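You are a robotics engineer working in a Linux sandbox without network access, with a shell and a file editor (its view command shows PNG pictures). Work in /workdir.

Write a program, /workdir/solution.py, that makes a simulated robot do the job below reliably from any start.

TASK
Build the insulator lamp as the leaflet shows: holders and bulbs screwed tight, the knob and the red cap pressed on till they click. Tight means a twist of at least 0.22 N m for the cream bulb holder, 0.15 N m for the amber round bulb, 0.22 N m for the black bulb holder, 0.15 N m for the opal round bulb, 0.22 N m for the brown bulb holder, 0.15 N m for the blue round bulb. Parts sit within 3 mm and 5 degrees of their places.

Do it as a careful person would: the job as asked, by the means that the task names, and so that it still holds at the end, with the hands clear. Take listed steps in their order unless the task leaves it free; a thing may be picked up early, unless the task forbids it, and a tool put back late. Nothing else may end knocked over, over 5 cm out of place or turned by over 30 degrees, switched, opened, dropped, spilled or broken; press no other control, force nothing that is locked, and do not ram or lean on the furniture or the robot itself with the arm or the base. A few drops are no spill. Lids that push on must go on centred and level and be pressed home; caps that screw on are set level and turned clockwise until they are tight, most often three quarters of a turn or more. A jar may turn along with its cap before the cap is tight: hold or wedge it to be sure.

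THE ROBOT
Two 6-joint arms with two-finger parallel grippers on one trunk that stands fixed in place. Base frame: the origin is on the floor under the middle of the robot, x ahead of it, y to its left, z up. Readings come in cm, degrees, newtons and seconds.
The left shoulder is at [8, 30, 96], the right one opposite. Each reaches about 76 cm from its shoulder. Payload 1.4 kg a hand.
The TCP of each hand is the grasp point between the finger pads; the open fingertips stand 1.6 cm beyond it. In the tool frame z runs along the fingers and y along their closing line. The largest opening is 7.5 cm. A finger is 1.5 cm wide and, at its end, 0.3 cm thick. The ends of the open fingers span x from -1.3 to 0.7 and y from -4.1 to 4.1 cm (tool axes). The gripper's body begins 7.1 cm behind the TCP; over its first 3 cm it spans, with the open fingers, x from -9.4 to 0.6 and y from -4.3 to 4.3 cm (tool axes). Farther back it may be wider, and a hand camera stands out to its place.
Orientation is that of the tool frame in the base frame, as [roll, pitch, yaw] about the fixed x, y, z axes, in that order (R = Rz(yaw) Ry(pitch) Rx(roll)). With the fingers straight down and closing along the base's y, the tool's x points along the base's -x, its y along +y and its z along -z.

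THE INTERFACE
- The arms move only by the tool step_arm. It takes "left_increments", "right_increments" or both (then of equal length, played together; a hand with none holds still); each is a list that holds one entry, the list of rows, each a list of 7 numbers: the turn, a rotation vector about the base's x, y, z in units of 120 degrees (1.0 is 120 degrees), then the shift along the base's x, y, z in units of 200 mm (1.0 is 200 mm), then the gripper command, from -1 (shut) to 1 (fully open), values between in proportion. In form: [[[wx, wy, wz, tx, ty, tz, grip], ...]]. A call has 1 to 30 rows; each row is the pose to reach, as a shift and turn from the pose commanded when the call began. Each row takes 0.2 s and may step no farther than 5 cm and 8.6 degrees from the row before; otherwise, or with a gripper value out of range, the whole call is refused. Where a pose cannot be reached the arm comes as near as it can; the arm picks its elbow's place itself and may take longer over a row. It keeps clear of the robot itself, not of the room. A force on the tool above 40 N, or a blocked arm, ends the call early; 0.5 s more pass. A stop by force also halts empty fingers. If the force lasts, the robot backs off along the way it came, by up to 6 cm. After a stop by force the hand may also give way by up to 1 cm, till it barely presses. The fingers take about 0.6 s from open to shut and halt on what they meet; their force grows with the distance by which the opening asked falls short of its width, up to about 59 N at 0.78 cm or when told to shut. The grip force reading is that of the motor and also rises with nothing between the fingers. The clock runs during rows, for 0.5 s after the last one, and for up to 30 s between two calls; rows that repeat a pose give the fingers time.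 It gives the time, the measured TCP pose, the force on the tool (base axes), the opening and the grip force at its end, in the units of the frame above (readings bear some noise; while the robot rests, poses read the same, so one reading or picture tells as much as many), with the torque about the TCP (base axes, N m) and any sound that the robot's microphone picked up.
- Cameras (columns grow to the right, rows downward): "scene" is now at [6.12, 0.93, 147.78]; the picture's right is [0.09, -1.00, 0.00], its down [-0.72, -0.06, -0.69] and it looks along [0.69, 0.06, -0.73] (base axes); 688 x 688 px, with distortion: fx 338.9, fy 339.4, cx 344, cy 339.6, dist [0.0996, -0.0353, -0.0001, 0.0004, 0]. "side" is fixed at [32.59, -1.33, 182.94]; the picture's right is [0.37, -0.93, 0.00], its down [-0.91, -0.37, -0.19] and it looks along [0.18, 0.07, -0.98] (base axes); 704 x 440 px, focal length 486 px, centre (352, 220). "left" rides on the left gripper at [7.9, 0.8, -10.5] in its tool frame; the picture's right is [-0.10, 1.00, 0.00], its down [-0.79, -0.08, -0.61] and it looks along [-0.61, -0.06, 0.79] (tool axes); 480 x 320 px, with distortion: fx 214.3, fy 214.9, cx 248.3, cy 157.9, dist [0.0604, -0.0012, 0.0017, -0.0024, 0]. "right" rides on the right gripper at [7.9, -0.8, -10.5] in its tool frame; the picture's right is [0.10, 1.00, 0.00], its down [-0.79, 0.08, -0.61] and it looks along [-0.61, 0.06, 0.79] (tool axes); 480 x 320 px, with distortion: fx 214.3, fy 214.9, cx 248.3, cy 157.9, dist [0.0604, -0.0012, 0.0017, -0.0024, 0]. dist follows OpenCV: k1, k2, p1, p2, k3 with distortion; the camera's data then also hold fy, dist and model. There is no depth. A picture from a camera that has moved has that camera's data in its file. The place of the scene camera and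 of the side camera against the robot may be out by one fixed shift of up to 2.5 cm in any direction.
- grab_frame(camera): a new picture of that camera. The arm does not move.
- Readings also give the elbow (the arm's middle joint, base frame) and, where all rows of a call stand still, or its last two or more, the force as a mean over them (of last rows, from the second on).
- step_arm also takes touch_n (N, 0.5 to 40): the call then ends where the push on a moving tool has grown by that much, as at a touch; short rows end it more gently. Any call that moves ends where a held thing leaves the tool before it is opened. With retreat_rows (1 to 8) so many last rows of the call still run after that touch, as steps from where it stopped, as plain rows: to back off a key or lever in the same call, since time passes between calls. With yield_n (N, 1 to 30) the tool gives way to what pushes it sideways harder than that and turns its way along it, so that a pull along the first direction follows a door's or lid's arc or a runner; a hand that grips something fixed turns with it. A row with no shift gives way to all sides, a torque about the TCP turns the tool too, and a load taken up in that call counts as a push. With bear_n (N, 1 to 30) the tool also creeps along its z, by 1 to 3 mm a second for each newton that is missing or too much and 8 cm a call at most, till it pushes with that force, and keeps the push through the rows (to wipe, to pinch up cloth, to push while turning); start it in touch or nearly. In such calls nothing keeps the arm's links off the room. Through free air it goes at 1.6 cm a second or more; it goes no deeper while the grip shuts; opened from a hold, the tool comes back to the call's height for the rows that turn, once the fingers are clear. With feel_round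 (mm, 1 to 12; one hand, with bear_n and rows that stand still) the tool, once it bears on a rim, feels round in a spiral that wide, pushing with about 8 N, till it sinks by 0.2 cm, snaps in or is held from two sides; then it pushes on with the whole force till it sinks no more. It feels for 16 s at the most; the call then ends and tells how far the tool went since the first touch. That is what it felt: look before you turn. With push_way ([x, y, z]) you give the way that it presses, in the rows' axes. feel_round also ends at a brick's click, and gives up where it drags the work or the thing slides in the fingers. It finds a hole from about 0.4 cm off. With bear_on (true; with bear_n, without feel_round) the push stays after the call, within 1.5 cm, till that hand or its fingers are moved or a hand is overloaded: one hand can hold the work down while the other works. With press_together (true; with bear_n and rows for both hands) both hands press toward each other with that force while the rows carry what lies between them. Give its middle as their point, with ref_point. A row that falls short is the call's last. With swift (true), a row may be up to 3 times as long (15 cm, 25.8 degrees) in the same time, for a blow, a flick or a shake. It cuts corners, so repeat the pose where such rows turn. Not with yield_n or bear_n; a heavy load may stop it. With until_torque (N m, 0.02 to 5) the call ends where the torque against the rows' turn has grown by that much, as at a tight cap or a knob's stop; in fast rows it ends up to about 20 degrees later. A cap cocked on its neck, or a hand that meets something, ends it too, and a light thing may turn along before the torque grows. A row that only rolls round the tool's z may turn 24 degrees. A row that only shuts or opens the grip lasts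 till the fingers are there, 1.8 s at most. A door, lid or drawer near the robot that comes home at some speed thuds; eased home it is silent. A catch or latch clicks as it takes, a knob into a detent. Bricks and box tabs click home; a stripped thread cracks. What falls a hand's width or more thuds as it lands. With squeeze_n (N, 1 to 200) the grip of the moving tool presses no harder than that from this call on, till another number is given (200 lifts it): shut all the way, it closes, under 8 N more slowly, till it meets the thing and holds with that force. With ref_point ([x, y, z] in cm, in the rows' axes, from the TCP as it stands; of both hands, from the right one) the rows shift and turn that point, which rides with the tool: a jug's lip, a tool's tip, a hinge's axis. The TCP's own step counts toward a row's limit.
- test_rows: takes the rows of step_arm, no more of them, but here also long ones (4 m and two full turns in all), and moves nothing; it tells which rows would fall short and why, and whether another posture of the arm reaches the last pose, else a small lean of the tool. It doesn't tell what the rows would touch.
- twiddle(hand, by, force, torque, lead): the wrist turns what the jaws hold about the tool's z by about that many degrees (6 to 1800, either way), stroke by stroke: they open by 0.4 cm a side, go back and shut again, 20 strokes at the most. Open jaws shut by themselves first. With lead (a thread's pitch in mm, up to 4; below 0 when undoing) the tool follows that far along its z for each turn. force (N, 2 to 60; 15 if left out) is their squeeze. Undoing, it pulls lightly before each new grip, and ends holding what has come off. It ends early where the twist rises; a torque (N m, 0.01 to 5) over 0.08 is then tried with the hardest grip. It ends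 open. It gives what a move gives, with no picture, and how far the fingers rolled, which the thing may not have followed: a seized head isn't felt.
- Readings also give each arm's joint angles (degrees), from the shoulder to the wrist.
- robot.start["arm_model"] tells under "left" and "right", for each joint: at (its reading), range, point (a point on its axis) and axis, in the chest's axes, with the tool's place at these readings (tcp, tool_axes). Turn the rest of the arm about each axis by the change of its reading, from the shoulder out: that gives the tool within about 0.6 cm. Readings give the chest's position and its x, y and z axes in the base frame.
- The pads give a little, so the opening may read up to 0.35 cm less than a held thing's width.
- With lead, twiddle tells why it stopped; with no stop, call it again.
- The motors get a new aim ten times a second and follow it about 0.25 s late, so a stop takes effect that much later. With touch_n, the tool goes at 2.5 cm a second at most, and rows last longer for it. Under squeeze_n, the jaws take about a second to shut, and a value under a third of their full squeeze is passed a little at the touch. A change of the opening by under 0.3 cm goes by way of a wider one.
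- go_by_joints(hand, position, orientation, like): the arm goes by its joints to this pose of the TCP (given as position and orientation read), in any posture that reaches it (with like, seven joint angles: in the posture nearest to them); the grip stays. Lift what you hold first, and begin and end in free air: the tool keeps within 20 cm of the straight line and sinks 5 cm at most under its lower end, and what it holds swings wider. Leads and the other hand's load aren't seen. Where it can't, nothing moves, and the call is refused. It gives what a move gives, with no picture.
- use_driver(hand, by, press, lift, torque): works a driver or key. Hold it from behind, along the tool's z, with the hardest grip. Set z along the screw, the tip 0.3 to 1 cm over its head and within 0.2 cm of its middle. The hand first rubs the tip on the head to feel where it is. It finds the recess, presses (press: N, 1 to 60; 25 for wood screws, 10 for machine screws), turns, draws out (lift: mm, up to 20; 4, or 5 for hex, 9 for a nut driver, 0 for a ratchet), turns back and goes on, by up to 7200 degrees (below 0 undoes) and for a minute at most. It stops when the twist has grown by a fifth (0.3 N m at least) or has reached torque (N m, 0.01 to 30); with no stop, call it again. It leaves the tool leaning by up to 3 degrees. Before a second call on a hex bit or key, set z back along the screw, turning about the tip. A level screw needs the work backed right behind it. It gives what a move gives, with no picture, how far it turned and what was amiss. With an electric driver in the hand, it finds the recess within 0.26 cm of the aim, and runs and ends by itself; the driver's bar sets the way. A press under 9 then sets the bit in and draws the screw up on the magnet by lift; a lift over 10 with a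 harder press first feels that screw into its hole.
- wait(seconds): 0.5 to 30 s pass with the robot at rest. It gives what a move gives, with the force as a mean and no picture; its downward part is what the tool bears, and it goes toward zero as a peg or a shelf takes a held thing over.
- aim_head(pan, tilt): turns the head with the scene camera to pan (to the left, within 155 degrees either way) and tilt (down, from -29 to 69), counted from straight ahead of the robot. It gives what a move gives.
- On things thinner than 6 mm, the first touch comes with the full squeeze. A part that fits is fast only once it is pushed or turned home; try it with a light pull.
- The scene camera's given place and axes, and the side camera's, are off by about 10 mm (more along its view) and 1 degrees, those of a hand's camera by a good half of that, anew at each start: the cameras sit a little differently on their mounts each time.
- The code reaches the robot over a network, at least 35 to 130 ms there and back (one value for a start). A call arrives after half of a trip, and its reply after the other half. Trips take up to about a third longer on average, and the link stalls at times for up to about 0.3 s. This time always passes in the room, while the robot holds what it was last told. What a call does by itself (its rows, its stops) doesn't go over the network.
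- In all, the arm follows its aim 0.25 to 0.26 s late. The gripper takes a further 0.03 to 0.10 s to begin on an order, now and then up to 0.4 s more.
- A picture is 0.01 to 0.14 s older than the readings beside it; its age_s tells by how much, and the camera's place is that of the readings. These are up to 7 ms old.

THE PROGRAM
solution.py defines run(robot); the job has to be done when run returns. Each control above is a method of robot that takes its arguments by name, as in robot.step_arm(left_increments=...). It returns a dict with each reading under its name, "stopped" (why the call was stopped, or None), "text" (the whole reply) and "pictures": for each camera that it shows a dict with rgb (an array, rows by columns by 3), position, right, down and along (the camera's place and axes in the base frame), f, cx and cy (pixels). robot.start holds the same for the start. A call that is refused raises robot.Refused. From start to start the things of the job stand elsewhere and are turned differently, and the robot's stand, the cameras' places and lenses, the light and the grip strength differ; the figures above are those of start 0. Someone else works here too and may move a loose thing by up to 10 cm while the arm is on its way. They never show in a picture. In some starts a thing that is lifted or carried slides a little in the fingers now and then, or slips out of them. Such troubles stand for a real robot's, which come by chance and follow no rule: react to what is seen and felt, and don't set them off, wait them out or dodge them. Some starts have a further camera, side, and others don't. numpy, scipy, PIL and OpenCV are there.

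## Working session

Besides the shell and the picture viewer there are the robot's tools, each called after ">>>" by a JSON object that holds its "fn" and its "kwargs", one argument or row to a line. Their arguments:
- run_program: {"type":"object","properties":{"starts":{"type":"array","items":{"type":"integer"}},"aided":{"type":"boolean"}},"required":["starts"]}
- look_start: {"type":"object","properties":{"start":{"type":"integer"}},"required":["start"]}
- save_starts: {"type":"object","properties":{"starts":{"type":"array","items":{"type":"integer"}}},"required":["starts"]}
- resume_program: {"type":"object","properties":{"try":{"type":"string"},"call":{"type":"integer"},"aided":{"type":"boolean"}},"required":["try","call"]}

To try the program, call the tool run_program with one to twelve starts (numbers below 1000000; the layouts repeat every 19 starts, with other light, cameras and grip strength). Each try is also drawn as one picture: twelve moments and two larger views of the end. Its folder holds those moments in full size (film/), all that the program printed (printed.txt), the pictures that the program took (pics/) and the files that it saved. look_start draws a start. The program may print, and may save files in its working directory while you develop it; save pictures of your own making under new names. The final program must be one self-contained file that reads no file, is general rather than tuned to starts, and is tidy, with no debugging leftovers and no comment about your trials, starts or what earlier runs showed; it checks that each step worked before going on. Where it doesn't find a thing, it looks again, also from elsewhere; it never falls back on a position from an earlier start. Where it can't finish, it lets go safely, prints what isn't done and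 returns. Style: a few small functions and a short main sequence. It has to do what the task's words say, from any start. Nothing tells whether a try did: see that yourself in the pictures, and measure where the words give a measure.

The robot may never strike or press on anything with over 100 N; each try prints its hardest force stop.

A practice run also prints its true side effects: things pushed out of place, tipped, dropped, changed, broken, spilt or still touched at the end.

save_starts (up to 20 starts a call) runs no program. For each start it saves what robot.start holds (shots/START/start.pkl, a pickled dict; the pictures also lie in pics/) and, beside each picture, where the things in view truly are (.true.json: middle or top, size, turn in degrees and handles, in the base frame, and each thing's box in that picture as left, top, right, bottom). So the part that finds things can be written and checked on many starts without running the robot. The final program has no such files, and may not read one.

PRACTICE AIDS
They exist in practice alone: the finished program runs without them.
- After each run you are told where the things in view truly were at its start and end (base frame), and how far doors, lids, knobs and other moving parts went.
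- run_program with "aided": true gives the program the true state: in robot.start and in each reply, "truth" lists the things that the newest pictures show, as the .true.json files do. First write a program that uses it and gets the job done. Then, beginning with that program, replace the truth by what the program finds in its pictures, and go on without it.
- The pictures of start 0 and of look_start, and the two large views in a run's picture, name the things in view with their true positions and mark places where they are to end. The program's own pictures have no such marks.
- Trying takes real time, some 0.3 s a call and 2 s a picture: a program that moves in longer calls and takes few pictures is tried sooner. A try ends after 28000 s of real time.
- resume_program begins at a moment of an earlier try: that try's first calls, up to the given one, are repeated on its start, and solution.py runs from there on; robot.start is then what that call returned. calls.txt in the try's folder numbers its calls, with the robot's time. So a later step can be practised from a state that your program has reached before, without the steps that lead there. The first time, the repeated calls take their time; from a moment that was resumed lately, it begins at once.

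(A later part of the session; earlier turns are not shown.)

```bash
cd /workdir && cat src/h_hand.py
```

```text
# ---------------------------------------------------------------- picking up and setting down

def pad_height(part):
    return Z * apply(inv(part.origin), PAD)[2]


def slack(part, slide, pivot):
    """The covariance of a held part that may have slid and pivoted between the pads."""
    pads = adjoint(pose(pad_height(part)))
    return pads @ spread(slide / 1.6, slide / 3, slide, pivot / 3, pivot, 0) @ pads.T


def upright(arm, foot):
    """The pose of the tool that stands the held part upright at foot."""
    T = arm.held.pose()
    return pose(foot, unit(np.cross(T[:3, 2], Z)) * np.arccos(min(T[2, 2], 1)) / DEG) @ pose(-T[:3, 3]) @ arm.pose()


def see_held(arm):
    """Looks, and finds out how the held part now sits in the fingers; gives the view and whether the part shows."""
    part, view = arm.held, arm.look()
    o = part.origin #D
    part.loosen(slack(part, 0.015, 0.3))
    fit, pads = view.track(part), pad_height(part)
    quality = better = fit.quality if fit else 0
    if fit and fit.share > 0.2 and quality < 0.63:
        pivots = [0] if quality > 0.55 else [0, -14, 14, -28, 28, -45, 45, -65, 65]
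        better, T = best_fit(view, part, [part.pose() @ turned(pose(), pads, Y * a) for a in pivots], slack(part, 0.4, 6))
        if better > 0.45 and better > quality + 0.09 + norm(apply(inv(part.pose()) @ T, pads)[:2]) ** 2 / 4:
            part.attach(arm.wrist, inv(arm.pose()) @ T, slack(part, 0.2, 4))
            view.track(part)
            log('  SLID') #D
    dev_held(arm, view, o, quality, better) #D
    return view, max(quality, better) > 0.35


def close_on(arm, part, grip):
    """Comes to a grip on a part that is close by, and shuts the fingers on it."""
    within = [0.2, 0.2, 0.3] if part.kind in SCREWED else 0.17
    arm.settle(part.pose() @ grip, within)
    view = arm.look()
    if lacks(view, part):
        dev_look(arm, view, part) #D
        raise Trouble(f"the {part.name} is not between the fingers")
    miss = arm.settle(part.pose() @ grip, within, tries=3)
    log('  at', (part.pose() @ grip - arm.pose())[:3, 3], part in view.fits and '%.2f' % view.fits[part].quality, 'e%.0f' % arm.wrist.joints[2], state(arm)) #D
    if miss > 3:
        raise Trouble(f"the hand does not get to the {part.name}")
    if abs(arm.jaws(0) - 2 * part.shape.radius + 0.1) > 0.4:
        raise Trouble(f"the fingers did not shut on the {part.name}")


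def come_down(arm, goal):
    arm.follow(raised(goal, HOVER - 1), raised(goal, 3), step=1.5)
    arm.follow(raised(goal, 2.5), raised(goal, 1), step=1)
    arm.follow(goal, step=0.7)


def reach_for(hold, part):
    """Comes down over a part, after making sure that it and its neighbours are still where they were."""
    arm, cell = hold.arm, hold.arm.cell
    arm.opening = opening_for(part)
    travel(arm, raised(part.pose() @ hold.grip, HOVER))
    (part.parent or part).loosen(sliding((part.parent or part).pose(), 0.3, 1 if part.stands() else 6))
    view = arm.look()
    if not part.parent and part in view.fits and view.fits[part].quality < 0.55:
        quality, T = best_fit(view, part, [part.pose()], sliding(part.pose(), 1, 10))
        if quality > view.fits[part].quality + 0.12:
            log('  refit %.2f %.2f' % (view.fits[part].quality, quality), (T - part.pose())[:3, 3]) #D
            view.enter(part, T)
            view.fits[part] = view.track(part)
    dev_look(arm, view, part) #D
    gone = [other for other in cell.parts if not other.parent and norm(other.foot() - part.foot()) < 10 and lacks(view, other)]
    for other in gone:
        cell.drop(other)
        view.things.remove(other)
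    if gone or not shows(view, part):
        cell.search(view)
        raise Trouble(f"the {(gone + [part])[0].name} is not where it was")
    part.sure, goal = True, part.pose() @ hold.grip
    if Room(cell, part).arm_gaps(arm, raised(goal, 0.5), arm.wrist.joints_for(goal), hand_balls(arm.opening)).min() < 0.1:
        raise Trouble(f"there is too little room round the {part.name}")
    come_down(arm, goal)


def pick(hold, part):
    arm = hold.arm
    log('PICK', part.name, arm.side, part.foot(), 'cost %.2f' % hold.cost, tilt_yaw(part.pose() @ hold.grip)) #D
    arm.shunned.append(part.pose() @ hold.grip)
    reach_for(hold, part)
    close_on(arm, part, hold.grip)
    arm.shunned.pop()
    seen = inv(arm.pose()) @ part.pose()
    axis = unit(seen[:3, 2] * [1, 0, 1])
    origin = pose(seen[:3, 3] * [1, 0, 1], Y * np.arctan2(axis[0], axis[2]) / DEG)
    part.attach(arm.wrist, origin, spread(*[0] * 6), keep=(1, 0, 1, 0, 1, 0))
    part.loosen(slack(part, 0.08, 2))
    arm.held = part
    arm.follow(raised(arm.pose(), HOVER))
    dev_lifted(arm) #D
    if not see_held(arm)[1]:
        raise Trouble(f"the {part.name} does not show in the fingers")


def let_go(arm, parent, origin, noise):
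    """Opens the fingers; the part is then taken to be at origin on its parent."""
    part = arm.held
    arm.relax()
    arm.held = None
    part.attach(parent, origin, noise, keep=(parent is None,) * 2 + (0,) * 4)
    arm.jaws(opening_for(part, 0.5))


def withdraw(arm, part):
    """Lifts the open hand off a part, and checks that the part stays."""
    arm.follow(raised(arm.pose(), HOVER))
    view = arm.look()
    dev_look(arm, view, part) #D
    if lacks(view, part):
        raise Trouble(f"the {part.name} did not stay where it was put")


def place_for(arm, wanted):
    """Where and with what pose of the tool to put the held part down: as wanted if that can be, leaning if it must."""
    part, cell = arm.held, arm.cell
    room, leans = Room(cell, part), [0] if part.kind == "bulb" else [0, 7, -7, 15, -15, 20, -20]
    for rests in ([] if wanted is None else [wanted], upright_rests(cell, part), lying_rests(cell, part)):
        options = [(best_hold(room, arm, opening_for(part), rest, resting(part.kind, lean) @ inv(part.origin)), abs(lean), rest)
                   for rest in rests for lean in (leans if rest[2, 2] > 0.9 else [0])]
        if any(hold.cost < np.inf for hold, _, _ in options):
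            hold, lean, rest = min(options, key=lambda each: each[0].cost + each[1] / 5)
            log('SET DOWN', part.name, rest[:3, 3], rest[:3, 2], 'cost %.2f' % hold.cost, lean, rest is wanted, tilt_yaw(rest @ hold.grip)) #D
            return rest, rest @ hold.grip
    raise Trouble(f"there is no place to put the {part.name}")


def set_down(arm, wanted=None):
    """Puts the held part down to rest."""
    part, (rest, tool) = arm.held, place_for(arm, wanted)
    place = tool @ part.origin
    travel(arm, raised(tool, HOVER))
    for height in (3.5, 0.5):
        see_held(arm)
        arm.follow(raised(place, height) @ inv(part.origin), step=1.2)
    for _ in range(3):
        above = part.foot()[2] - place[2, 3]
        if above > 0.05:
            arm.strain[:] = 0
            arm.follow(raised(arm.pose(), -min(above + 0.1, 0.6)), step=0.3)
    log('  down', part.foot(), part.pose()[:3, 2], arm.strain, state(arm)) #D
    arm.strain[:] = 0
    rest = pose((part.foot() - place[:3, 3]) * [1, 1, 0]) @ rest
    let_go(arm, None, rest, sliding(rest, 0.2, 3))
    withdraw(arm, part)


def see_base(arm, view):
    """Makes sure that a picture shows the base, with what is on it, where it is thought to be."""
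    lamp = [fit.quality for thing, fit in view.fits.items() if arm.cell.base in (thing, thing.parent)]
    if not lamp or np.mean(lamp) < 0.42:
        raise Trouble("the base is not where it was")


def drag(arm, way):
    """Pulls what the hand grips over the table, bearing a part of its weight; tells how far it came."""
    start, lead = arm.pose(), np.zeros(3)
    for _ in range(25):
        arm.send([chain(arm.side, eased(arm.wrist.joints_for(pose(lead) @ start) + arm.give(7 * Z, arm.pose()[:3, 3])))[-1]], firm=True)
        left = (way - (arm.pose() - start)[:3, 3]) * [1, 1, 0]
        log('   drag', lead, (arm.pose() - start)[:3, 3], rotvec(arm.pose() @ inv(start)), state(arm)) #D
        if norm(left) < 0.4 or norm(arm.reading("force")) > 25:
            break
        lead += unit(left) * min(0.7 * norm(left), 1.3)
    arm.relax()
    return (arm.pose() - start)[:3, 3] * [1, 1, 0]


def shift_base(cell, goal):
    """Takes the base by its long rod and slides it to a place nearby."""
    base, rod, room, opening = cell.base, pose(PEGS["long rod"].at), Room(cell), 4.5
    holds = [(best_hold(room, arm, opening, base.pose() @ rod, grip), extra) for arm in cell.arms for grip, extra in grips("rod", range(0, 60, 5))]
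    (cost, arm, grip), _ = min(holds, key=lambda each: each[0].cost + each[1])
    log('SHIFT', goal - base.foot(), arm.side, 'cost %.2f' % cost, tilt_yaw(base.pose() @ rod @ grip), grip[2, 3], base.foot()) #D
    if cost == np.inf:
        raise Trouble("no hand can take the base")
    arm.opening = opening
    travel(arm, raised(base.pose() @ rod @ grip, HOVER + 3))
    base.loosen(sliding(base.pose(), 0.3, 1))
    see_base(arm, arm.look())
    come_down(arm, base.pose() @ rod @ grip)
    arm.look()
    arm.settle(base.pose() @ rod @ grip, 0.2)
    if abs(arm.jaws(0) - 2 * PEGS["long rod"].radius) > 0.5:
        raise Trouble("the fingers did not shut on the long rod")
    base.origin = pose(drag(arm, goal - base.foot())) @ base.origin
    base.loosen(sliding(base.pose(), 0.7, 4))
    arm.jaws(opening)
    arm.follow(raised(arm.pose(), HOVER + 3))
    cell.glance()
    log('   base now', base.foot(), rotvec(base.pose()), tr(cell, base)) #D
    if norm(goal - base.foot()) > 1.3:
        raise Trouble("the base did not get to its place")


# ---------------------------------------------------------------- fitting parts

# How far above its seat a part stops until it is pressed or screwed.
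CATCH = {"holder": 0.45, "bulb": 0.9, "cap": 0.3, "knob": 0.4}
TWIST = 0.45
# Where a peg is felt for, away from the shoulder and across; a part that misses it skids away from the shoulder.
PROBES = [(-0.15, 0), (-0.35, 0), (-0.2, 0.22), (-0.2, -0.22), (0.15, 0), (-0.6, 0),
          (-0.4, 0.4), (-0.4, -0.4), (0, 0.42), (0, -0.42), (-0.9, 0.12), (-0.9, -0.15), (0.4, 0.12), (0.4, -0.12)]


def height_on(cell, step, part):
    return part.foot()[2] - seat_of(cell, step)[2, 3]


def line_up(arm, step):
    """Brings the held part upright just over its peg, by sight."""
    cell = arm.cell
    cell.base.loosen(sliding(cell.base.pose(), 0.1, 0.3))
    for height in (1.1, 0.4):
        view, shown = see_held(arm)
        see_base(arm, view)
        if not shown:
            raise Trouble(f"the {arm.held.name} does not show in the fingers")
        over = seat_of(cell, step)[:3, 3] + Z * (entry_of(step) + height)
        arm.follow(upright(arm, over), step=0.8)
    for _ in range(3):
        if norm((arm.held.foot() - over)[:2]) > 0.1:
            arm.follow(upright(arm, over))
    log('  lined up', arm.held.foot() - over, state(arm)) #D
    arm.strain[:] = 0


def wiggle(arm, foot, radius, by_way_of=()):
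    """Sends the held part to foot; with a radius it goes round a circle there, pushing down lightly."""
    circle = [foot + radius * spoke for spoke in Round.SPOKES[::6]] if radius else []
    joints = arm.wrist.joints_for(np.array([upright(arm, point) for point in [*by_way_of, *circle, foot]]))
    joints[len(by_way_of):] += arm.give(-1.5 * Z, foot) * bool(radius)
    arm.send([chain(arm.side, each)[-1] for each in joints], firm=True)


def slide_down(arm, step, spot, outward):
    """Lowers the held part from spot, wiggling it ever wider where it catches; tells whether it went down its peg."""
    part, entry, catch = arm.held, entry_of(step), CATCH.get(arm.held.kind, 0)
    wiggle(arm, spot + Z * (entry - 0.55), 0.2, [np.r_[part.foot()[:2], spot[2] + entry + 0.7]] + [spot + Z * (entry + h) for h in (0.7, 0.35, 0)])
    height, radius = entry, 0.2
    while radius < 0.9:
        before, height = height, height_on(arm.cell, step, part)
        log('    sink', part.foot() - seat_of(arm.cell, step)[:3, 3], 'out %.2f r %.1f' % ((part.foot() - spot) @ outward, radius), arm.reading('force'), part.pose()[:2, 2] / DEG) #D
        if height < catch + 0.3:
            return norm((part.foot() - seat_of(arm.cell, step)[:3, 3])[:2]) < 0.85
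        if height < entry - 0.5:
            spot = np.r_[part.foot()[:2], spot[2]]
        elif (part.foot() - spot) @ outward > 0.3 + 0.2 * (height < entry - 0.25):
            return False
        radius = 0 if height < before - 0.3 else radius + 0.15
        wiggle(arm, spot + Z * max(height - (0.7 if height > entry - 1.2 else 2.5), catch - 0.1), radius)
    return False


def sink(arm, step):
    """Feels for the peg round where it is seen and lowers the held part on it; tells whether it is down."""
    seat = seat_of(arm.cell, step)[:3, 3]
    outward = unit((seat - shoulder(arm.side)) * [1, 1, 0])
    for out, across in PROBES:
        log('   probe', out, across) #D
        if slide_down(arm, step, seat + out * outward + across * np.cross(Z, outward), outward):
            see_held(arm)
            return arm.cell.clicked or arm.held.pose()[2, 2] > 0.97 and height_on(arm.cell, step, arm.held) < CATCH.get(arm.held.kind, 0) + 0.8
        if height_on(arm.cell, step, arm.held) < entry_of(step) - 1:
            break
    return False


def holds_fast(arm):
    """Whether the held part resists a light pull."""
    arm.relax()
    before = arm.pose()[2, 3]
    arm.follow(raised(arm.pose(), 1.1), step=0.6)
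    log('  pull', arm.pose()[2, 3] - before, state(arm)) #D
    return arm.pose()[2, 3] < before + 0.6


def press_home(arm, step):
    """Presses ever harder, straight down the peg, until the part clicks."""
    part, spot = arm.held, arm.held.foot()
    for _ in range(9):
        over = np.r_[spot[:2], part.foot()[2]]
        if arm.cell.clicked or norm(part.foot() - over) > 0.5 or norm(arm.reading("force")) > 27:
            break
        arm.run([arm.wrist.joints_for(between(arm.pose(), upright(arm, over), 0.7)) + arm.give(-2.5 * Z, part.foot())], 0.4)
        log('    press', part.foot() - seat_of(arm.cell, step)[:3, 3], part.pose()[:2, 2] / DEG, arm.strain, state(arm)) #D
    arm.relax(keep=0.15)
    log('    relaxed', state(arm)) #D
    return arm.cell.clicked


def swing(arm, part, angle, sinking=0.0, **options):
    """Swings the hand about a part's upright axis; tells how far it went and whether a twist stopped it."""
    start, shares = arm.pose(), np.linspace(0, 1, int(abs(angle) / 4) + 2)[1:]
    tools = np.array([raised(turned(start, part.foot(), Z * angle * share), -sinking * share) for share in shares])
    stopped = arm.run(arm.wrist.joints_for(tools), **options)
    return rotvec(arm.pose() @ inv(start))[2], stopped


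def start_thread(arm, step):
    arm.follow(raised(arm.pose(), -0.5))
    swing(arm, arm.held, -40, step=1)
    log('  started', arm.held.foot() - seat_of(arm.cell, step)[:3, 3], state(arm)) #D
    return holds_fast(arm)


def on_peg(step, left):
    """The pose on the base of a part that is left so far above its seat, and its covariance."""
    return pose(PEGS[step.peg].at + Z * (step.seat + left)), spread(0.05, 0.05, 0.1, 0.3, 0.3, 0)


def landed_on(arm, step, part):
    """Looks whether a part that has slipped out of the fingers has come down on its peg."""
    arm.relax()
    arm.jaws(opening_for(part, 0.5))
    arm.follow(raised(arm.pose(), max(TABLE + BASE_TOP + step.seat + entry_of(step) + 5 - arm.pose()[2, 3], 2)))
    part.attach(arm.cell.base, *on_peg(step, CATCH.get(part.kind, 0)))
    part.seen = True
    view = arm.look()
    dev_look(arm, view, part) #D
    if not shows(view, part):
        part.lose()
    elif part.kind not in PRESSED or arm.cell.clicked:
        part.step = step


def fit_on(arm, step):
    """Puts the held part on its peg. Gives up, with the part in the hand, if this grip cannot do it."""
    cell, part = arm.cell, arm.held
    fasten = start_thread if part.kind in SCREWED else press_home if part.kind in PRESSED else None
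    for _ in range(2):
        hold = seat_hold(Room(cell, part), arm, part, step, inv(part.origin))
        log('FIT', step, 'cost %.2f' % hold.cost, tilt_yaw(seat_of(cell, step) @ hold.grip)) #D
        if hold.cost == np.inf:
            break
        travel(arm, raised(seat_of(cell, step) @ hold.grip, entry_of(step) + 2.5))
        cell.clicked = False
        try:
            line_up(arm, step)
            if sink(arm, step) and (not fasten or fasten(arm, step)):
                let_go(arm, cell.base, *on_peg(step, CATCH[part.kind] if part.kind in SCREWED else 0))
                part.step = step if cell.clicked or part.kind not in PRESSED else None
                withdraw(arm, part)
                return True
        except Trouble:
            if not part.seen:
                landed_on(arm, step, part)
            raise
        arm.relax()
        arm.follow(raised(arm.pose(), max(entry_of(step) + 2 - height_on(cell, step, part), 0)), step=1)
        see_held(arm)
    return False


def tighten(cell, part):
    """Screws a part down, stroke by stroke, until two strokes in a row end at the twist."""
    hold, sweep = plan_stroke(cell, part)
    if not hold:
        raise Trouble(f"no hand can turn the {part.name}")
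    log('TIGHTEN', part.name, hold.arm.side, 'cost %.2f' % hold.cost, sweep, tilt_yaw(part.pose() @ hold.grip)) #D
    arm, lead, total, stopped = hold.arm, CATCH[part.kind] / SCREWED[part.kind], 0, False
    reach_for(hold, part)
    while total < 1.7 * SCREWED[part.kind]:
        close_on(arm, part, hold.grip)
        arm.strain[:] = 0
        sinking = np.clip(height_on(cell, part.step, part), 0, lead * sweep)
        (angle, stopped), stopped_before = swing(arm, part, -sweep, sinking, until_torque=TWIST), stopped
        log('  stroke %.0f total %.0f height %.2f' % (angle, total - angle, height_on(cell, part.step, part)), stopped, arm.strain, state(arm)) #D
        part.correct(np.r_[Z * sinking * angle / sweep, 0, 0, 0])
        part.loosen(spread(0, 0, 0.03, 0, 0, 0))
        cell.base.loosen(sliding(cell.base.pose(), 0.03, 0.2))
        arm.relax()
        arm.jaws(opening_for(part, 0.5))
        total -= angle
        if stopped and stopped_before and angle > -35:
            return withdraw(arm, part)
        swing(arm, part, rotvec(part.pose() @ hold.grip @ inv(arm.pose()))[2])
    raise Trouble(f"the {part.name} does not get tight")
```

```bash
cd /workdir && cat src/d_arm.py
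```

```text
# ---------------------------------------------------------------- arms

SQUEEZE = 48
STIFFNESS = np.array([80, 80, 80, 40, 10, 10]) * DEG


class Arm:
    """One arm with its gripper and camera. Poses given to it are true poses of the tool."""

    def __init__(self, cell, side):
        self.cell, self.side = cell, side
        self.wrist = Wrist(cell.belief, side, self.read_pose())
        self.mount = inv(self.read_pose()) @ camera_pose(cell.reply["pictures"][side])
        self.camera = Camera(cell.belief, self.mount, [0.5] * 6, self.wrist)
        self.fingers = [Frame(cell.belief, pose(), parent=self.wrist, solids=[finger(sign)]) for sign in (1, -1)]
        self.opening, self.held, self.strain, self.shunned = 7.5, None, np.zeros(6), []
        self.refresh()

    def reading(self, name):
        return np.array(self.cell.reply[f"{self.side}_{name}"])

    def read_pose(self):
        return pose(self.reading("position"), Rotation.from_euler("xyz", self.reading("orientation") * DEG).as_rotvec() / DEG)

    def refresh(self):
        self.wrist.read(self.read_pose())
        for frame, sign in zip(self.fingers, (1, -1)):
            frame.origin = pose(Y * sign * self.reading("width") / 2)

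    def pose(self):
        return self.wrist.pose()

    def way_to(self, read):
        """The turn and shift from the present reading to another."""
        now = self.wrist.reading
        return np.r_[rotvec(read @ inv(now)), (read - now)[:3, 3]]

    def send(self, reads, firm=False, **options):
        """Steps through poses as the arm reads them; tells whether it stopped at a torque that was asked for.

        What the tool has fallen short since the strain was last cleared is made up, unless the poses are firm.
        """
        for first in range(0, len(reads), 30):
            ways = [self.way_to(T) - firm * self.strain for T in reads[first:first + 30]]
            rows = [[*(way / np.repeat([120, 20], 3)).tolist(), self.opening / 3.75 - 1] for way in ways]
            stopped = self.cell.call("step_arm", **{f"{self.side}_increments": [rows]}, **options)
            self.strain = np.zeros(6) if stopped else (not firm) * self.strain + self.way_to(reads[first + len(ways) - 1])
            if self.held and self.reading("width") < self.held.shape.radius:
                part, self.held = self.held, None
                part.lose()
                raise Trouble(f"the {part.name} slipped out of the fingers")
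            if stopped and "torque grew" not in stopped:
                raise Trouble(stopped)
            if stopped:
                return True
        return False

    def run(self, path, step=3.5, ease=0, **options):
        """Runs through a path of joint readings, at most step cm a row, and takes ease more rows to come to rest."""
        path = np.vstack([self.wrist.joints] + [eased(joints) for joints in path])
        fine = np.vstack([np.linspace(a, b, int(abs(b - a).max() / 2) + 1, endpoint=False) for a, b in zip(path, path[1:])] + [path[-1]])
        tools = [chain(self.side, joints)[-1] for joints in fine]
        cost = np.cumsum([0] + [max(norm((B - A)[:3, 3]) / step, norm(rotvec(B @ inv(A))) / min(7, 4 * step)) + 1e-6
                                for A, B in zip(tools, tools[1:])])
        marks = np.r_[np.linspace(0, cost[-1], int(cost[-1]) + 2)[1:], [cost[-1]] * ease]
        if ease:
            marks = np.convolve(marks, np.ones(ease) / ease)[:len(marks)]
        rows = np.transpose([np.interp(marks, cost, angles) for angles in fine.T])
        return self.send([chain(self.side, joints)[-1] for joints in rows], **options)

    def follow(self, *poses, step=2):
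        """Moves on straight lines through these poses."""
        poses = [self.pose(), *poses]
        fine = [between(A, B, share) for A, B in zip(poses, poses[1:])
                for share in np.linspace(0, 1, int(norm((B - A)[:3, 3]) / 1.5) + 2)[1:]]
        self.run([self.wrist.joints_for(T) for T in fine], step, ease=1)

    def settle(self, target, within, tries=2):
        """Takes up what the soft joints have left of a move; tells what is left then, in units of the tolerances."""
        for again in range(tries, -1, -1):
            miss = norm((target - self.pose())[:3, 3] / within)
            if miss < 1 or not again:
                return miss
            self.follow(target)

    def give(self, force, point):
        """How far the joints must be sent beyond their place for a point on the tool to push with this force."""
        frames = self.wrist.frames
        return np.array([np.cross(point - F[:3, 3], force) @ F[:3, :3] @ axis / 100 for F, (_, axis) in zip(frames, LINKS)]) / STIFFNESS

    def relax(self, keep=0.0):
        """Takes the command back to where the tool is, so that it stops pushing."""
        now, (turn, shift) = self.wrist.reading, self.strain.reshape(2, 3)
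        shares = np.linspace(1, keep, int(norm(self.strain) / 1.5) + 2)[1:]
        self.send([pose(shift * share) @ turned(now, now[:3, 3], turn * share) for share in shares], firm=True)
        self.strain[:] = 0

    def jaws(self, opening):
        self.opening = float(np.clip(opening, 0, 7.5))
        self.send([self.wrist.reading], squeeze_n=SQUEEZE)
        return self.reading("width")

    def look(self):
        """Takes a picture once the arm is at rest, and corrects the belief by the fingers and by all that stands still."""
        cell = self.cell
        for patience in (3, 2, 1, 0):
            saved, before = cell.belief.save(), self.pose()
            picture = cell.robot.grab_frame(camera=self.side)["pictures"][self.side]
            self.wrist.read(camera_pose(picture) @ inv(self.mount))
            if patience and norm((self.pose() - before)[:3, 3]) > 0.13:
                log('  moving', (self.pose() - before)[:3, 3]) #D
                continue
            view = View(picture, self.camera, cell.things() + self.fingers, last_row=250)
            if not self.held:
                for frame in self.fingers:
                    view.track(frame, least=0.7)
            agreement = view.track_all([thing for thing in cell.things() if thing is not self.held])
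            if agreement > 0.52 or patience < 2:
                break
            log('  unclear %.2f #%d' % (agreement, cell.robot.n), len(view.fits)) #D
            cell.belief.restore(saved)
            cell.call("wait", seconds=0.6)
        view.balance(CELLS[cell.bench.bare])
        return view
```

```bash
cd /workdir && cat src/c_find.py src/g_cell.py src/m_main.py
```

```text
# ---------------------------------------------------------------- finding things

# Redness, blueness and brightness against the table, then how widely each of them varies.
COLOURS = {
    "table": (0, 0, -0.05, 0.02, 0.04, 0.17),
    "red cap": (0.68, 0.1, -0.45, 0.3, 0.12, 0.45),
    "black knob": (-0.11, 0.23, -0.65, 0.06, 0.08, 0.4),
    "brass cup": (-0.02, -0.2, 0.18, 0.12, 0.24, 0.45),
    "brown insulator": (0.06, 0.14, -0.38, 0.1, 0.08, 0.45),
    "white insulator": (-0.13, 0.2, 0.35, 0.06, 0.07, 0.35),
    "green insulator": (-0.36, 0.06, -0.25, 0.15, 0.1, 0.5),
    "copper sleeve": (0.3, -0.14, -0.42, 0.15, 0.15, 0.48),
    "steel collar": (-0.1, 0.17, 0.15, 0.07, 0.1, 0.45),
    "cream holder": (-0.08, 0.03, 0.1, 0.04, 0.06, 0.3),
    "black holder": (-0.03, 0.09, -1.05, 0.07, 0.1, 0.35),
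    "brown holder": (0.27, -0.12, -0.67, 0.09, 0.1, 0.3),
    "amber bulb": (0.26, -0.52, -0.26, 0.09, 0.2, 0.25),
    "opal bulb": (-0.13, 0.21, 0.33, 0.06, 0.07, 0.25),
    "blue bulb": (-0.48, 0.55, -0.18, 0.15, 0.13, 0.3),
}
# The share of its outline that a part of each kind shows as clear edges.
CRISPNESS = {"cap": 0.9, "knob": 0.95, "cup": 0.8, "collar": 0.82, "sleeve": 0.78, "bulb": 0.85, "insulator": 0.72, "holder": 0.67}
CLEAR = 0.78
CELLS = np.dstack([*np.mgrid[12:94, -66:67], np.full((82, 133), TABLE)])
Sighting = namedtuple("Sighting", "name worth pose pixel radius")


def likeness(name, tint):
    mean, sigma = np.reshape(np.float32(COLOURS[name]), (2, 3))
    return np.exp(-np.square((tint - mean) / sigma).sum(-1) / 6)


def merit(view, part, fit):
    """How well a fit shows a part, by its edges and its colour; about 1 where it shows clearly."""
    T = view.camera.pose() @ fit.seen_from
    skin = apply(T, part.shape.skin(view.eye_for(T)))
    skin, colour = skin[view.unhidden(part, skin)], 0.4
    if len(skin) > 3:
        tints = view.sample(view.tint, skin[None])[0]
        colour = likeness(part.name, np.median(tints, axis=0)) * (1 - likeness("table", tints).mean())
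    return fit.quality / CRISPNESS[part.kind] * np.sqrt(colour)


def shows(view, part):
    """Whether a picture shows a part; it takes more while a loose part has never been seen clearly."""
    fit = view.fits.get(part)
    return bool(fit) and fit.quality > 0.32 and merit(view, part, fit) > (0.22 if part.sure or part.parent else 0.45)


def lacks(view, part):
    """Whether a picture should show a part and does not."""
    return part in view.fits and view.fits[part].share > 0.6 and not shows(view, part)


class Bench:
    """The table in cells of 1 cm: where its top is, where that is bare, and how far off what stands at its back is."""

    def __init__(self, view):
        redness, blueness, brightness = cv2.split(view.sample(view.tint, CELLS))
        wooden = (abs(redness) < 0.1) & (abs(blueness) < 0.12)
        covered = view.covered(CELLS.reshape(-1, 3)).reshape(wooden.shape)
        foreign = cv2.blur(np.float32(~wooden & ~covered), (7, 7)) > 0.55
        begun = np.maximum.accumulate(cv2.erode(np.uint8(~foreign), np.ones((7, 1)), anchor=(0, 0)) > 0)
        beyond = cv2.morphologyEx(np.uint8(np.maximum.accumulate(foreign & begun)), cv2.MORPH_OPEN, np.ones((1, 11))) > 0
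        self.top = np.pad((begun & ~beyond)[3:-3, 3:-3], 3)
        self.bare = self.top & (wooden & (brightness > -0.7) | covered)
        self.to_back = self.distance_to(beyond) - self.distance_to(~beyond) - 1
        self.off_top = self.distance_to(self.top)

    @staticmethod
    def distance_to(mask):
        return cv2.distanceTransform(np.uint8(~mask), cv2.DIST_L2, 5)

    @staticmethod
    def at(grid, points):
        i, j = np.clip(np.rint(points - CELLS[0, 0])[..., :2], 0, np.array(grid.shape) - 1).astype(int).T
        return grid[i, j]


def peak(score):
    """Where the best score of a square window lies, from its middle."""
    return np.array(np.unravel_index(score.argmax(), score.shape))[::-1] - len(score) // 2


def placements(view, thing, image, pattern):
    """Likely poses of the base or the rack: where a pattern of x and y matches an image, and where edges lie near there."""
    grid, yaws = cv2.resize(CELLS, None, fx=2, fy=2), np.arange(0, 180, 4)
    plan, (x, y), scores, poses = view.sample(image, grid + 3 * Z), np.mgrid[-40:41, -40:41] / 2, [], []
    for yaw in yaws * DEG:
        values = pattern(np.cos(yaw) * x + np.sin(yaw) * y, np.cos(yaw) * y - np.sin(yaw) * x)
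        kernel = np.nan_to_num(values - np.nanmean(values))
        scores.append(cv2.filter2D(plan, -1, np.float32(kernel / abs(kernel).sum()), borderType=cv2.BORDER_REPLICATE))
    scores = np.array(scores)
    for _ in range(3):
        k, i, j = np.unravel_index(scores.argmax(), scores.shape)
        scores[:, norm(grid - grid[i, j], axis=2) < 10] = -1
        found = sorted([slid(view, thing, pose(grid[i, j], Z * yaw)) for yaw in yaws], key=lambda each: -each[0])
        poses += [pose(grid[i, j] + X * shift, Z * yaws[k]) for shift in (0, 1.5)] + [T for _, T in found[:3]]
    return [T @ pose(turn=Z * turn) for T in poses for turn in (0, 180)]


def slid(view, thing, T):
    """How well the outline of a box near T can lie on the edges of a picture, and at what pose."""
    seen_from, top, reach = inv(view.camera.pose()) @ T, 2 * thing.shape.centre[2] * Z, 30
    middles, spans = (each[::3] for each in thing.shape.pieces)
    shown = view.within(apply(seen_from, middles), 0)
    if shown.mean() < 0.5:
        return 0, T
    score = view.overlap(*view.trace(seen_from, middles[shown], spans[shown]), reach)
    point = view.points_at(view.project(apply(seen_from, top[None])) + peak(score), TABLE + top[2])[0]
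    return score.max(), pose(point - top - T[:3, 3]) @ T


def best_fit(view, thing, poses, cov):
    """The quality and pose of the best fit of a thing near one of these poses."""
    fits = [view.fit(thing, T, cov) for T in poses]
    return max([(fit.quality, view.camera.pose() @ fit.seen_from) for fit in fits if fit] + [(0, None)], key=lambda each: each[0])


def find_base(view, base):
    def pattern(x, y):
        outside = np.maximum(abs(x) - 6.3, abs(y) - 15.5)
        return np.where(outside < 2, outside < 0, np.nan)

    return placements(view, base, np.clip(view.tint[..., 0], -0.02, 0.08), pattern)


def find_rack(view, rack):
    def pattern(x, y):
        to_hole = np.hypot(x, np.minimum(abs(y), abs(abs(y) - 7)))
        return np.where((abs(x) < 2.6) & (abs(y) < 10), to_hole < 1.3, np.nan)

    return placements(view, rack, np.clip(-view.tint[..., 2], 0.2, 0.9), pattern)


def locate(view, thing, find, other):
    """Searches the head's picture for the base or the rack, unless it shows well where it is thought to be."""
    tracked = view.fits[thing].quality if thing in view.fits else 0
    if tracked < 0.65:
        poses = [T for T in find(view, thing) if other.shape.distance(apply(inv(other.pose()) @ T, Z)) > 2
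                 and (not thing.seen or T[:2, 0] @ thing.pose()[:2, 0] > 0)]
        quality, T = best_fit(view, thing, poses, spread(0.7, 0.7, 0.3 if thing.seen else 1.5, 0, 0, 3))
        log('  find', thing.name, '%.2f %.2f' % (tracked, quality), T is not None and T[:3, 3], thing.foot()) #D
        if quality > max(0.5, tracked + 0.06):
            T[:3, 3] = view.points_at(view.project(apply(inv(view.camera.pose()), T[None, :3, 3])), TABLE)[0]
            view.enter(thing, T)


def scan(view, part, stance, allowed, most=6):
    """Searches a picture, tile by tile, for the likeliest poses of a part that rests as stance gives."""
    centre, colour, reach = apply(stance, part.shape.centre), likeness(part.name, view.tint), 12
    tiles = np.mgrid[reach:view.size[0]:2 * reach, reach:view.size[1]:2 * reach].reshape(2, -1).T
    promising = cv2.dilate(cv2.blur(colour, (5, 5)), np.ones((3 * reach, 3 * reach)))[tiles[:, 1], tiles[:, 0]] > 0.35
    colour, back, found = padded(colour), inv(view.camera.pose()), []
    for tile, point in zip(tiles[promising], view.points_at(tiles[promising], TABLE + centre[2])):
        if not allowed(point, 6):
            continue
        T = pose(point - centre) @ stance
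        middles, spans = view.edges(part, T)
        shown = np.nonzero(view.within(apply(back @ T, middles), -20))[0]
        if len(shown) > 0.5 * len(middles):
            shown = shown[::len(shown) // 60 + 1]
            pixels, normals, lengths = view.trace(back @ T, middles[shown], spans[shown])
            skin = np.clip(view.project(apply(back @ T, part.shape.skin(view.eye_for(T)))), -20, view.size + 20)
            score = view.overlap(pixels, normals, lengths, reach) + 0.7 * np.mean(windows(colour, skin, reach), axis=0)
            point = view.points_at((tile + peak(score))[None], TABLE + centre[2])[0]
            if allowed(point, 0):
                found.append((score.max(), *point))
    points = []
    for _, *point in sorted(found, reverse=True):
        if len(points) < most and all(norm(other - point) > 1 for other in points):
            points.append(np.array(point))
    return [pose(point - centre) @ stance for point in points]


def stances(part):
    """The ways in which a part may rest; one that was lost may have tumbled."""
    upside_down = [resting(part.kind, 180)] * (part.kind in ("cap", "knob", "cup", "holder"))
    return [pose()] + (lying(part.kind, 30) + upside_down) * part.lost


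def sightings(view, part, allowed, hints):
    """Where a picture may show a part: anywhere that is allowed, or at one of the hinted poses."""
    for T in [T for stance in stances(part) for T in scan(view, part, stance, allowed)] + hints:
        fit = view.fit(part, T, sliding(T, 0.35, 12))
        if fit and fit.share > 0.5:
            worth = merit(view, part, fit) * min(1, 0.5 + 0.6 * fit.share) * (1 if T[2, 2] > 0.9 else 0.85)
            yield Sighting(part.name, worth, view.camera.pose() @ fit.seen_from, fit.pixels.mean(0), np.ptp(fit.pixels, axis=0).min() / 2)


def assign(view, parts, found):
    """Shares out the sightings among missing and doubtful parts, so that no blob of the picture counts twice."""
    def gain(part, sighting):
        strayed = np.tanh(norm((sighting.pose - part.last_seen)[:2, 3]) / 40) if part.last_seen is not None else 0
        return max(sighting.worth - (CLEAR if part.seen else 0.33 + 0.2 * strayed), 0) * part.shape.extent

    blobs = []
    for sighting in sorted(found, key=lambda each: -each.worth * each.radius):
        near = [blob for blob in blobs if norm(blob[0].pixel - sighting.pixel) < max(blob[0].radius, sighting.radius)]
        near[0].append(sighting) if near else blobs.append([sighting])
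    best = [[max([each for each in blob if each.name == part.name], key=lambda each: each.worth, default=None)
             for blob in blobs] for part in parts]
    gains = np.array([[gain(part, each) if each else 0 for each in row] for part, row in zip(parts, best)])
    for i, j in zip(*linear_sum_assignment(gains, maximize=True)):
        if gains[i, j]:
            view.enter(parts[i], best[i][j].pose)
            parts[i].sure = best[i][j].worth > CLEAR


# ---------------------------------------------------------------- the bench

class Cell:
    """The robot and all that is known about its bench."""

    def __init__(self, robot):
        self.robot, self.reply, self.belief = robot, robot.start, Belief()
        self.base, self.rack = Thing(self.belief, "base", BASE), Thing(self.belief, "rack", RACK)
        self.parts = [Thing(self.belief, step.name, [SHAPES[kind_of(step.name)]]) for step in STEPS]
        self.arms = [Arm(self, side) for side in SIDE]
        self.head = self.bench = self.busy = None
        self.clicked, self.phantoms, self.shifts, self.site = False, [], 0, pose()

    def things(self):
        return [thing for thing in [self.base, self.rack] + self.parts if thing.seen]

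    def call(self, control, **arguments):
        try:
            self.reply = getattr(self.robot, control)(**arguments)
        except self.robot.Refused as refusal:
            raise Trouble(refusal) from None
        for arm in self.arms:
            arm.refresh()
        sounds = re.findall("snap|click|pop", str(self.reply.get("heard")))
        if sounds:
            self.clicked = sounds[-1] != "pop"
        return self.reply["stopped"]

    def free(self, point, margin):
        """Whether nothing that is known stands within this margin of a point on the table."""
        point = point * [1, 1, 0] + Z * (TABLE + 1)
        return all(thing.shape.distance(apply(inv(thing.pose()), point)) > margin for thing in self.things())

    def drop(self, part):
        """Gives up a loose part that is not where it was thought to be; that place is less credible from now on."""
        log('  drop', part.name, part.foot()) #D
        self.phantoms.append((part.name, part.pose()))
        part.lose()

    def doubt(self, view):
        """Gives up the loose parts that a picture should show and does not, and notes those that show clearly."""
        for part, fit in view.fits.items():
            if part in self.parts and not part.parent and fit.share > 0.75:
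                part.sure = part.sure or merit(view, part, fit) > CLEAR
                if lacks(view, part):
                    log('  doubt', part.name, part.foot(), '%.2f %.2f' % (fit.quality, merit(view, part, fit))) #D
                    part.lose()
                    view.things.remove(part)

    def search(self, view):
        """Looks in a picture for the parts that are missing or have not yet been seen clearly."""
        def allowed(point, slack):
            return self.bench.at(self.bench.off_top, point) <= 1 + slack and (slack or self.free(point, 0.7))

        def credible(sighting):
            errors = sum(name == sighting.name and norm((T - sighting.pose)[:3, 2:]) < 1 for name, T in self.phantoms)
            return sighting.worth > 0.56 + 0.12 * errors

        missing = [part for part in self.parts if not (part.sure or part.parent)]
        kinds = {(part.name, part.lost): part for part in missing}
        found = [each for part in kinds.values()
                 for each in sightings(view, part, allowed, sockets(self) * (part.kind == "bulb")) if credible(each)]
        if found:
            assign(view, missing, found)
        for part in missing: log(('  found' if part.sure else '  unsure') if part.seen else '  missing', part.name, part.foot(), part.pose()[:3, 2], part.seen and tr(self, part)) #D

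    def glance(self):
        """Takes stock with the head camera."""
        if self.busy:
            park(self.busy)
        picture = self.robot.grab_frame(camera="scene")["pictures"]["scene"]
        self.head = self.head or Camera(self.belief, camera_pose(picture), [1.6, 1.6, 1.8, 0.8, 0.8, 0.8])
        view = View(picture, self.head, self.things())
        view.balance(CELLS[self.bench.bare] if self.bench else CELLS[26:50, 36:96].reshape(-1, 3))
        view.track_all([thing for thing in self.things() if not thing.parent])
        locate(view, self.base, find_base, self.rack)
        locate(view, self.rack, find_rack, self.base)
        self.bench = self.bench or Bench(view)
        self.doubt(view)
        self.search(view)
        self.bench = Bench(view)
        return view


# Where a hand looks from: its heading from the shoulder, distance, height, turn and tilt.
LOOKOUTS = [(-25, 30, 22, 0, 0), (5, 32, 20, -35, 10), (-50, 36, 20, 35, 15), (-25, 40, 21, 0, 35), (0, 26, 19, 10, -12), (-60, 32, 19, -10, -5)]


def look_round(arm):
    """Looks over the bench from several sides, which also calibrates the arm."""
    for heading, distance, height, turn, tilt in LOOKOUTS:
        heading, turn = SIDE[arm.side] * np.array([heading, turn])
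        point = apply(pose([*shoulder(arm.side)[:2], TABLE + height], Z * heading), X * distance)
        travel(arm, aim(point, heading + turn, tilt))
        view = arm.look()
        arm.cell.doubt(view)
        arm.cell.search(view)
        log('lookout', len(view.fits), '%.2f' % np.mean([f.quality for f in view.fits.values()] + [.7])) #D


def survey(cell):
    cell.call("aim_head", pan=0, tilt=56)
    for arm in cell.arms:
        arm.run([arm.wrist.joints_for(home(arm.side))])
    cell.glance()
    for arm in cell.arms[::-1]:
        look_round(arm)


# ---------------------------------------------------------------- the job

ATTEMPTS = 8


def loose_parts(cell, name):
    """The parts of this name that are not yet home; they are looked for, from ever more sides, if none is known."""
    for look in [cell.glance] + [lambda arm=arm: look_round(arm) for arm in cell.arms] + [None]:
        parts = [part for part in cell.parts if part.name == name and not part.step]
        if any(part.seen for part in parts) and cell.base.seen:
            return [part for part in parts if part.seen]
        if not look:
            raise Trouble(f"the {name if cell.base.seen else 'base'} is nowhere to be seen")
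        for part in parts:
            part.lost = True
        look()


def move_aside(cell, part, most):
    """Stands a part in a handier place, if picking it up costs less than most."""
    _, hold, rest = plan_fetch(cell, LAST_STEP[part.name], part, by_way_of_table=True)
    log('  aside?', part.name, hold.cost, most) #D
    if rest is None or hold.cost >= most:
        return False
    pick(hold, part)
    set_down(hold.arm, rest)
    return True


def fetch_from_behind(cell, part, shift):
    """Slides the base out of the way of a part, stands that part in a handier place and slides the base back."""
    cell.shifts, cell.site = cell.shifts + 1, cell.base.pose()
    if persist(cell, shift_base, cell.site[:3, 3] + shift):
        persist(cell, move_aside, part, 12)
    persist(cell, shift_base, cell.site[:3, 3])


def clear_the_way(cell, step):
    """Where a part will be hard to get at, moves that part now, or else a neighbour, or else the base."""
    loose = [part for part in cell.parts if part.seen and not part.parent]
    for part in loose:
        at_risk = part.name == step.name or SLAB.distance(apply(inv(cell.base.pose()), part.foot())) < 17
        later = cost_later(cell, part) if at_risk else 0
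        if later > 6: log('  endangered', part.name, part.foot(), later) #D
        if later < 6 or move_aside(cell, part, min(later - 2, 10)):
            continue
        neighbours = [other for other in loose if 0 < norm(other.foot() - part.foot()) < 20]
        if any(cost_later(cell, part, other) < later - 3 and move_aside(cell, other, 6) for other in neighbours):
            continue
        if later > 9 and cell.shifts < 3:
            shift, then = plan_shift(cell, part)
            log('  shift?', shift, then) #D
            if then < min(later - 3, 6 + STEPS.index(step)):
                fetch_from_behind(cell, part, shift)


def mount(cell, step):
    """Gets the part of a step onto its peg, by way of the table where one grip cannot do it."""
    for _ in range(6):
        plans = [(*plan_fetch(cell, step, part), part) for part in loose_parts(cell, step.name)]
        cost, hold, rest, part = min(plans, key=lambda plan: plan[0])
        if cost == np.inf:
            cell.drop(part)
            raise Trouble(f"no hand can fetch the {step.name}")
        pick(hold, part)
        if rest is not None or not fit_on(hold.arm, step):
            set_down(hold.arm, rest)
        if part.step:
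            return part
    raise Trouble(f"the {step.name} does not go on")


def clear_hands(cell):
    """Puts down or lets go of what the hand at work has, and parks it."""
    arm = cell.busy
    if arm:
        arm.relax()
        if not arm.held:
            arm.jaws(max(arm.opening, arm.reading("width") + 1))
        arm.follow(raised(arm.pose(), np.clip(TABLE + 20 - arm.pose()[2, 3], 0, 12)))
        if arm.held:
            set_down(arm)
        park(arm)


def do_step(cell, step):
    """Does one step of the leaflet, or what is left of it."""
    if not all(part.seen for part in cell.parts):
        cell.glance()
    part = next((part for part in cell.parts if part.step == step), None)
    if not part:
        clear_the_way(cell, step)
        part = mount(cell, step)
    if part.kind in SCREWED:
        tighten(cell, part)


def persist(cell, action, *arguments):
    """Tries an action until it works, taking stock after each trouble; tells whether it did work."""
    for attempt in range(ATTEMPTS):
        try:
            if attempt:
                clear_hands(cell)
                cell.glance()
            action(cell, *arguments)
            return True
        except Exception as trouble:
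            print(f"Trouble: {trouble}")
            log('TROUBLE', trouble, '' if isinstance(trouble, Trouble) else traceback.format_exc()) #D
    return False


def run(robot):
    cell, to_do = Cell(robot), list(STEPS)
    if persist(cell, survey):
        while to_do and persist(cell, do_step, to_do[0]):
            to_do.pop(0)
    persist(cell, clear_hands)
    print("Not done: " + ", ".join(f"{step.name} ({step.peg})" for step in to_do) if to_do else "The lamp is built.")
```

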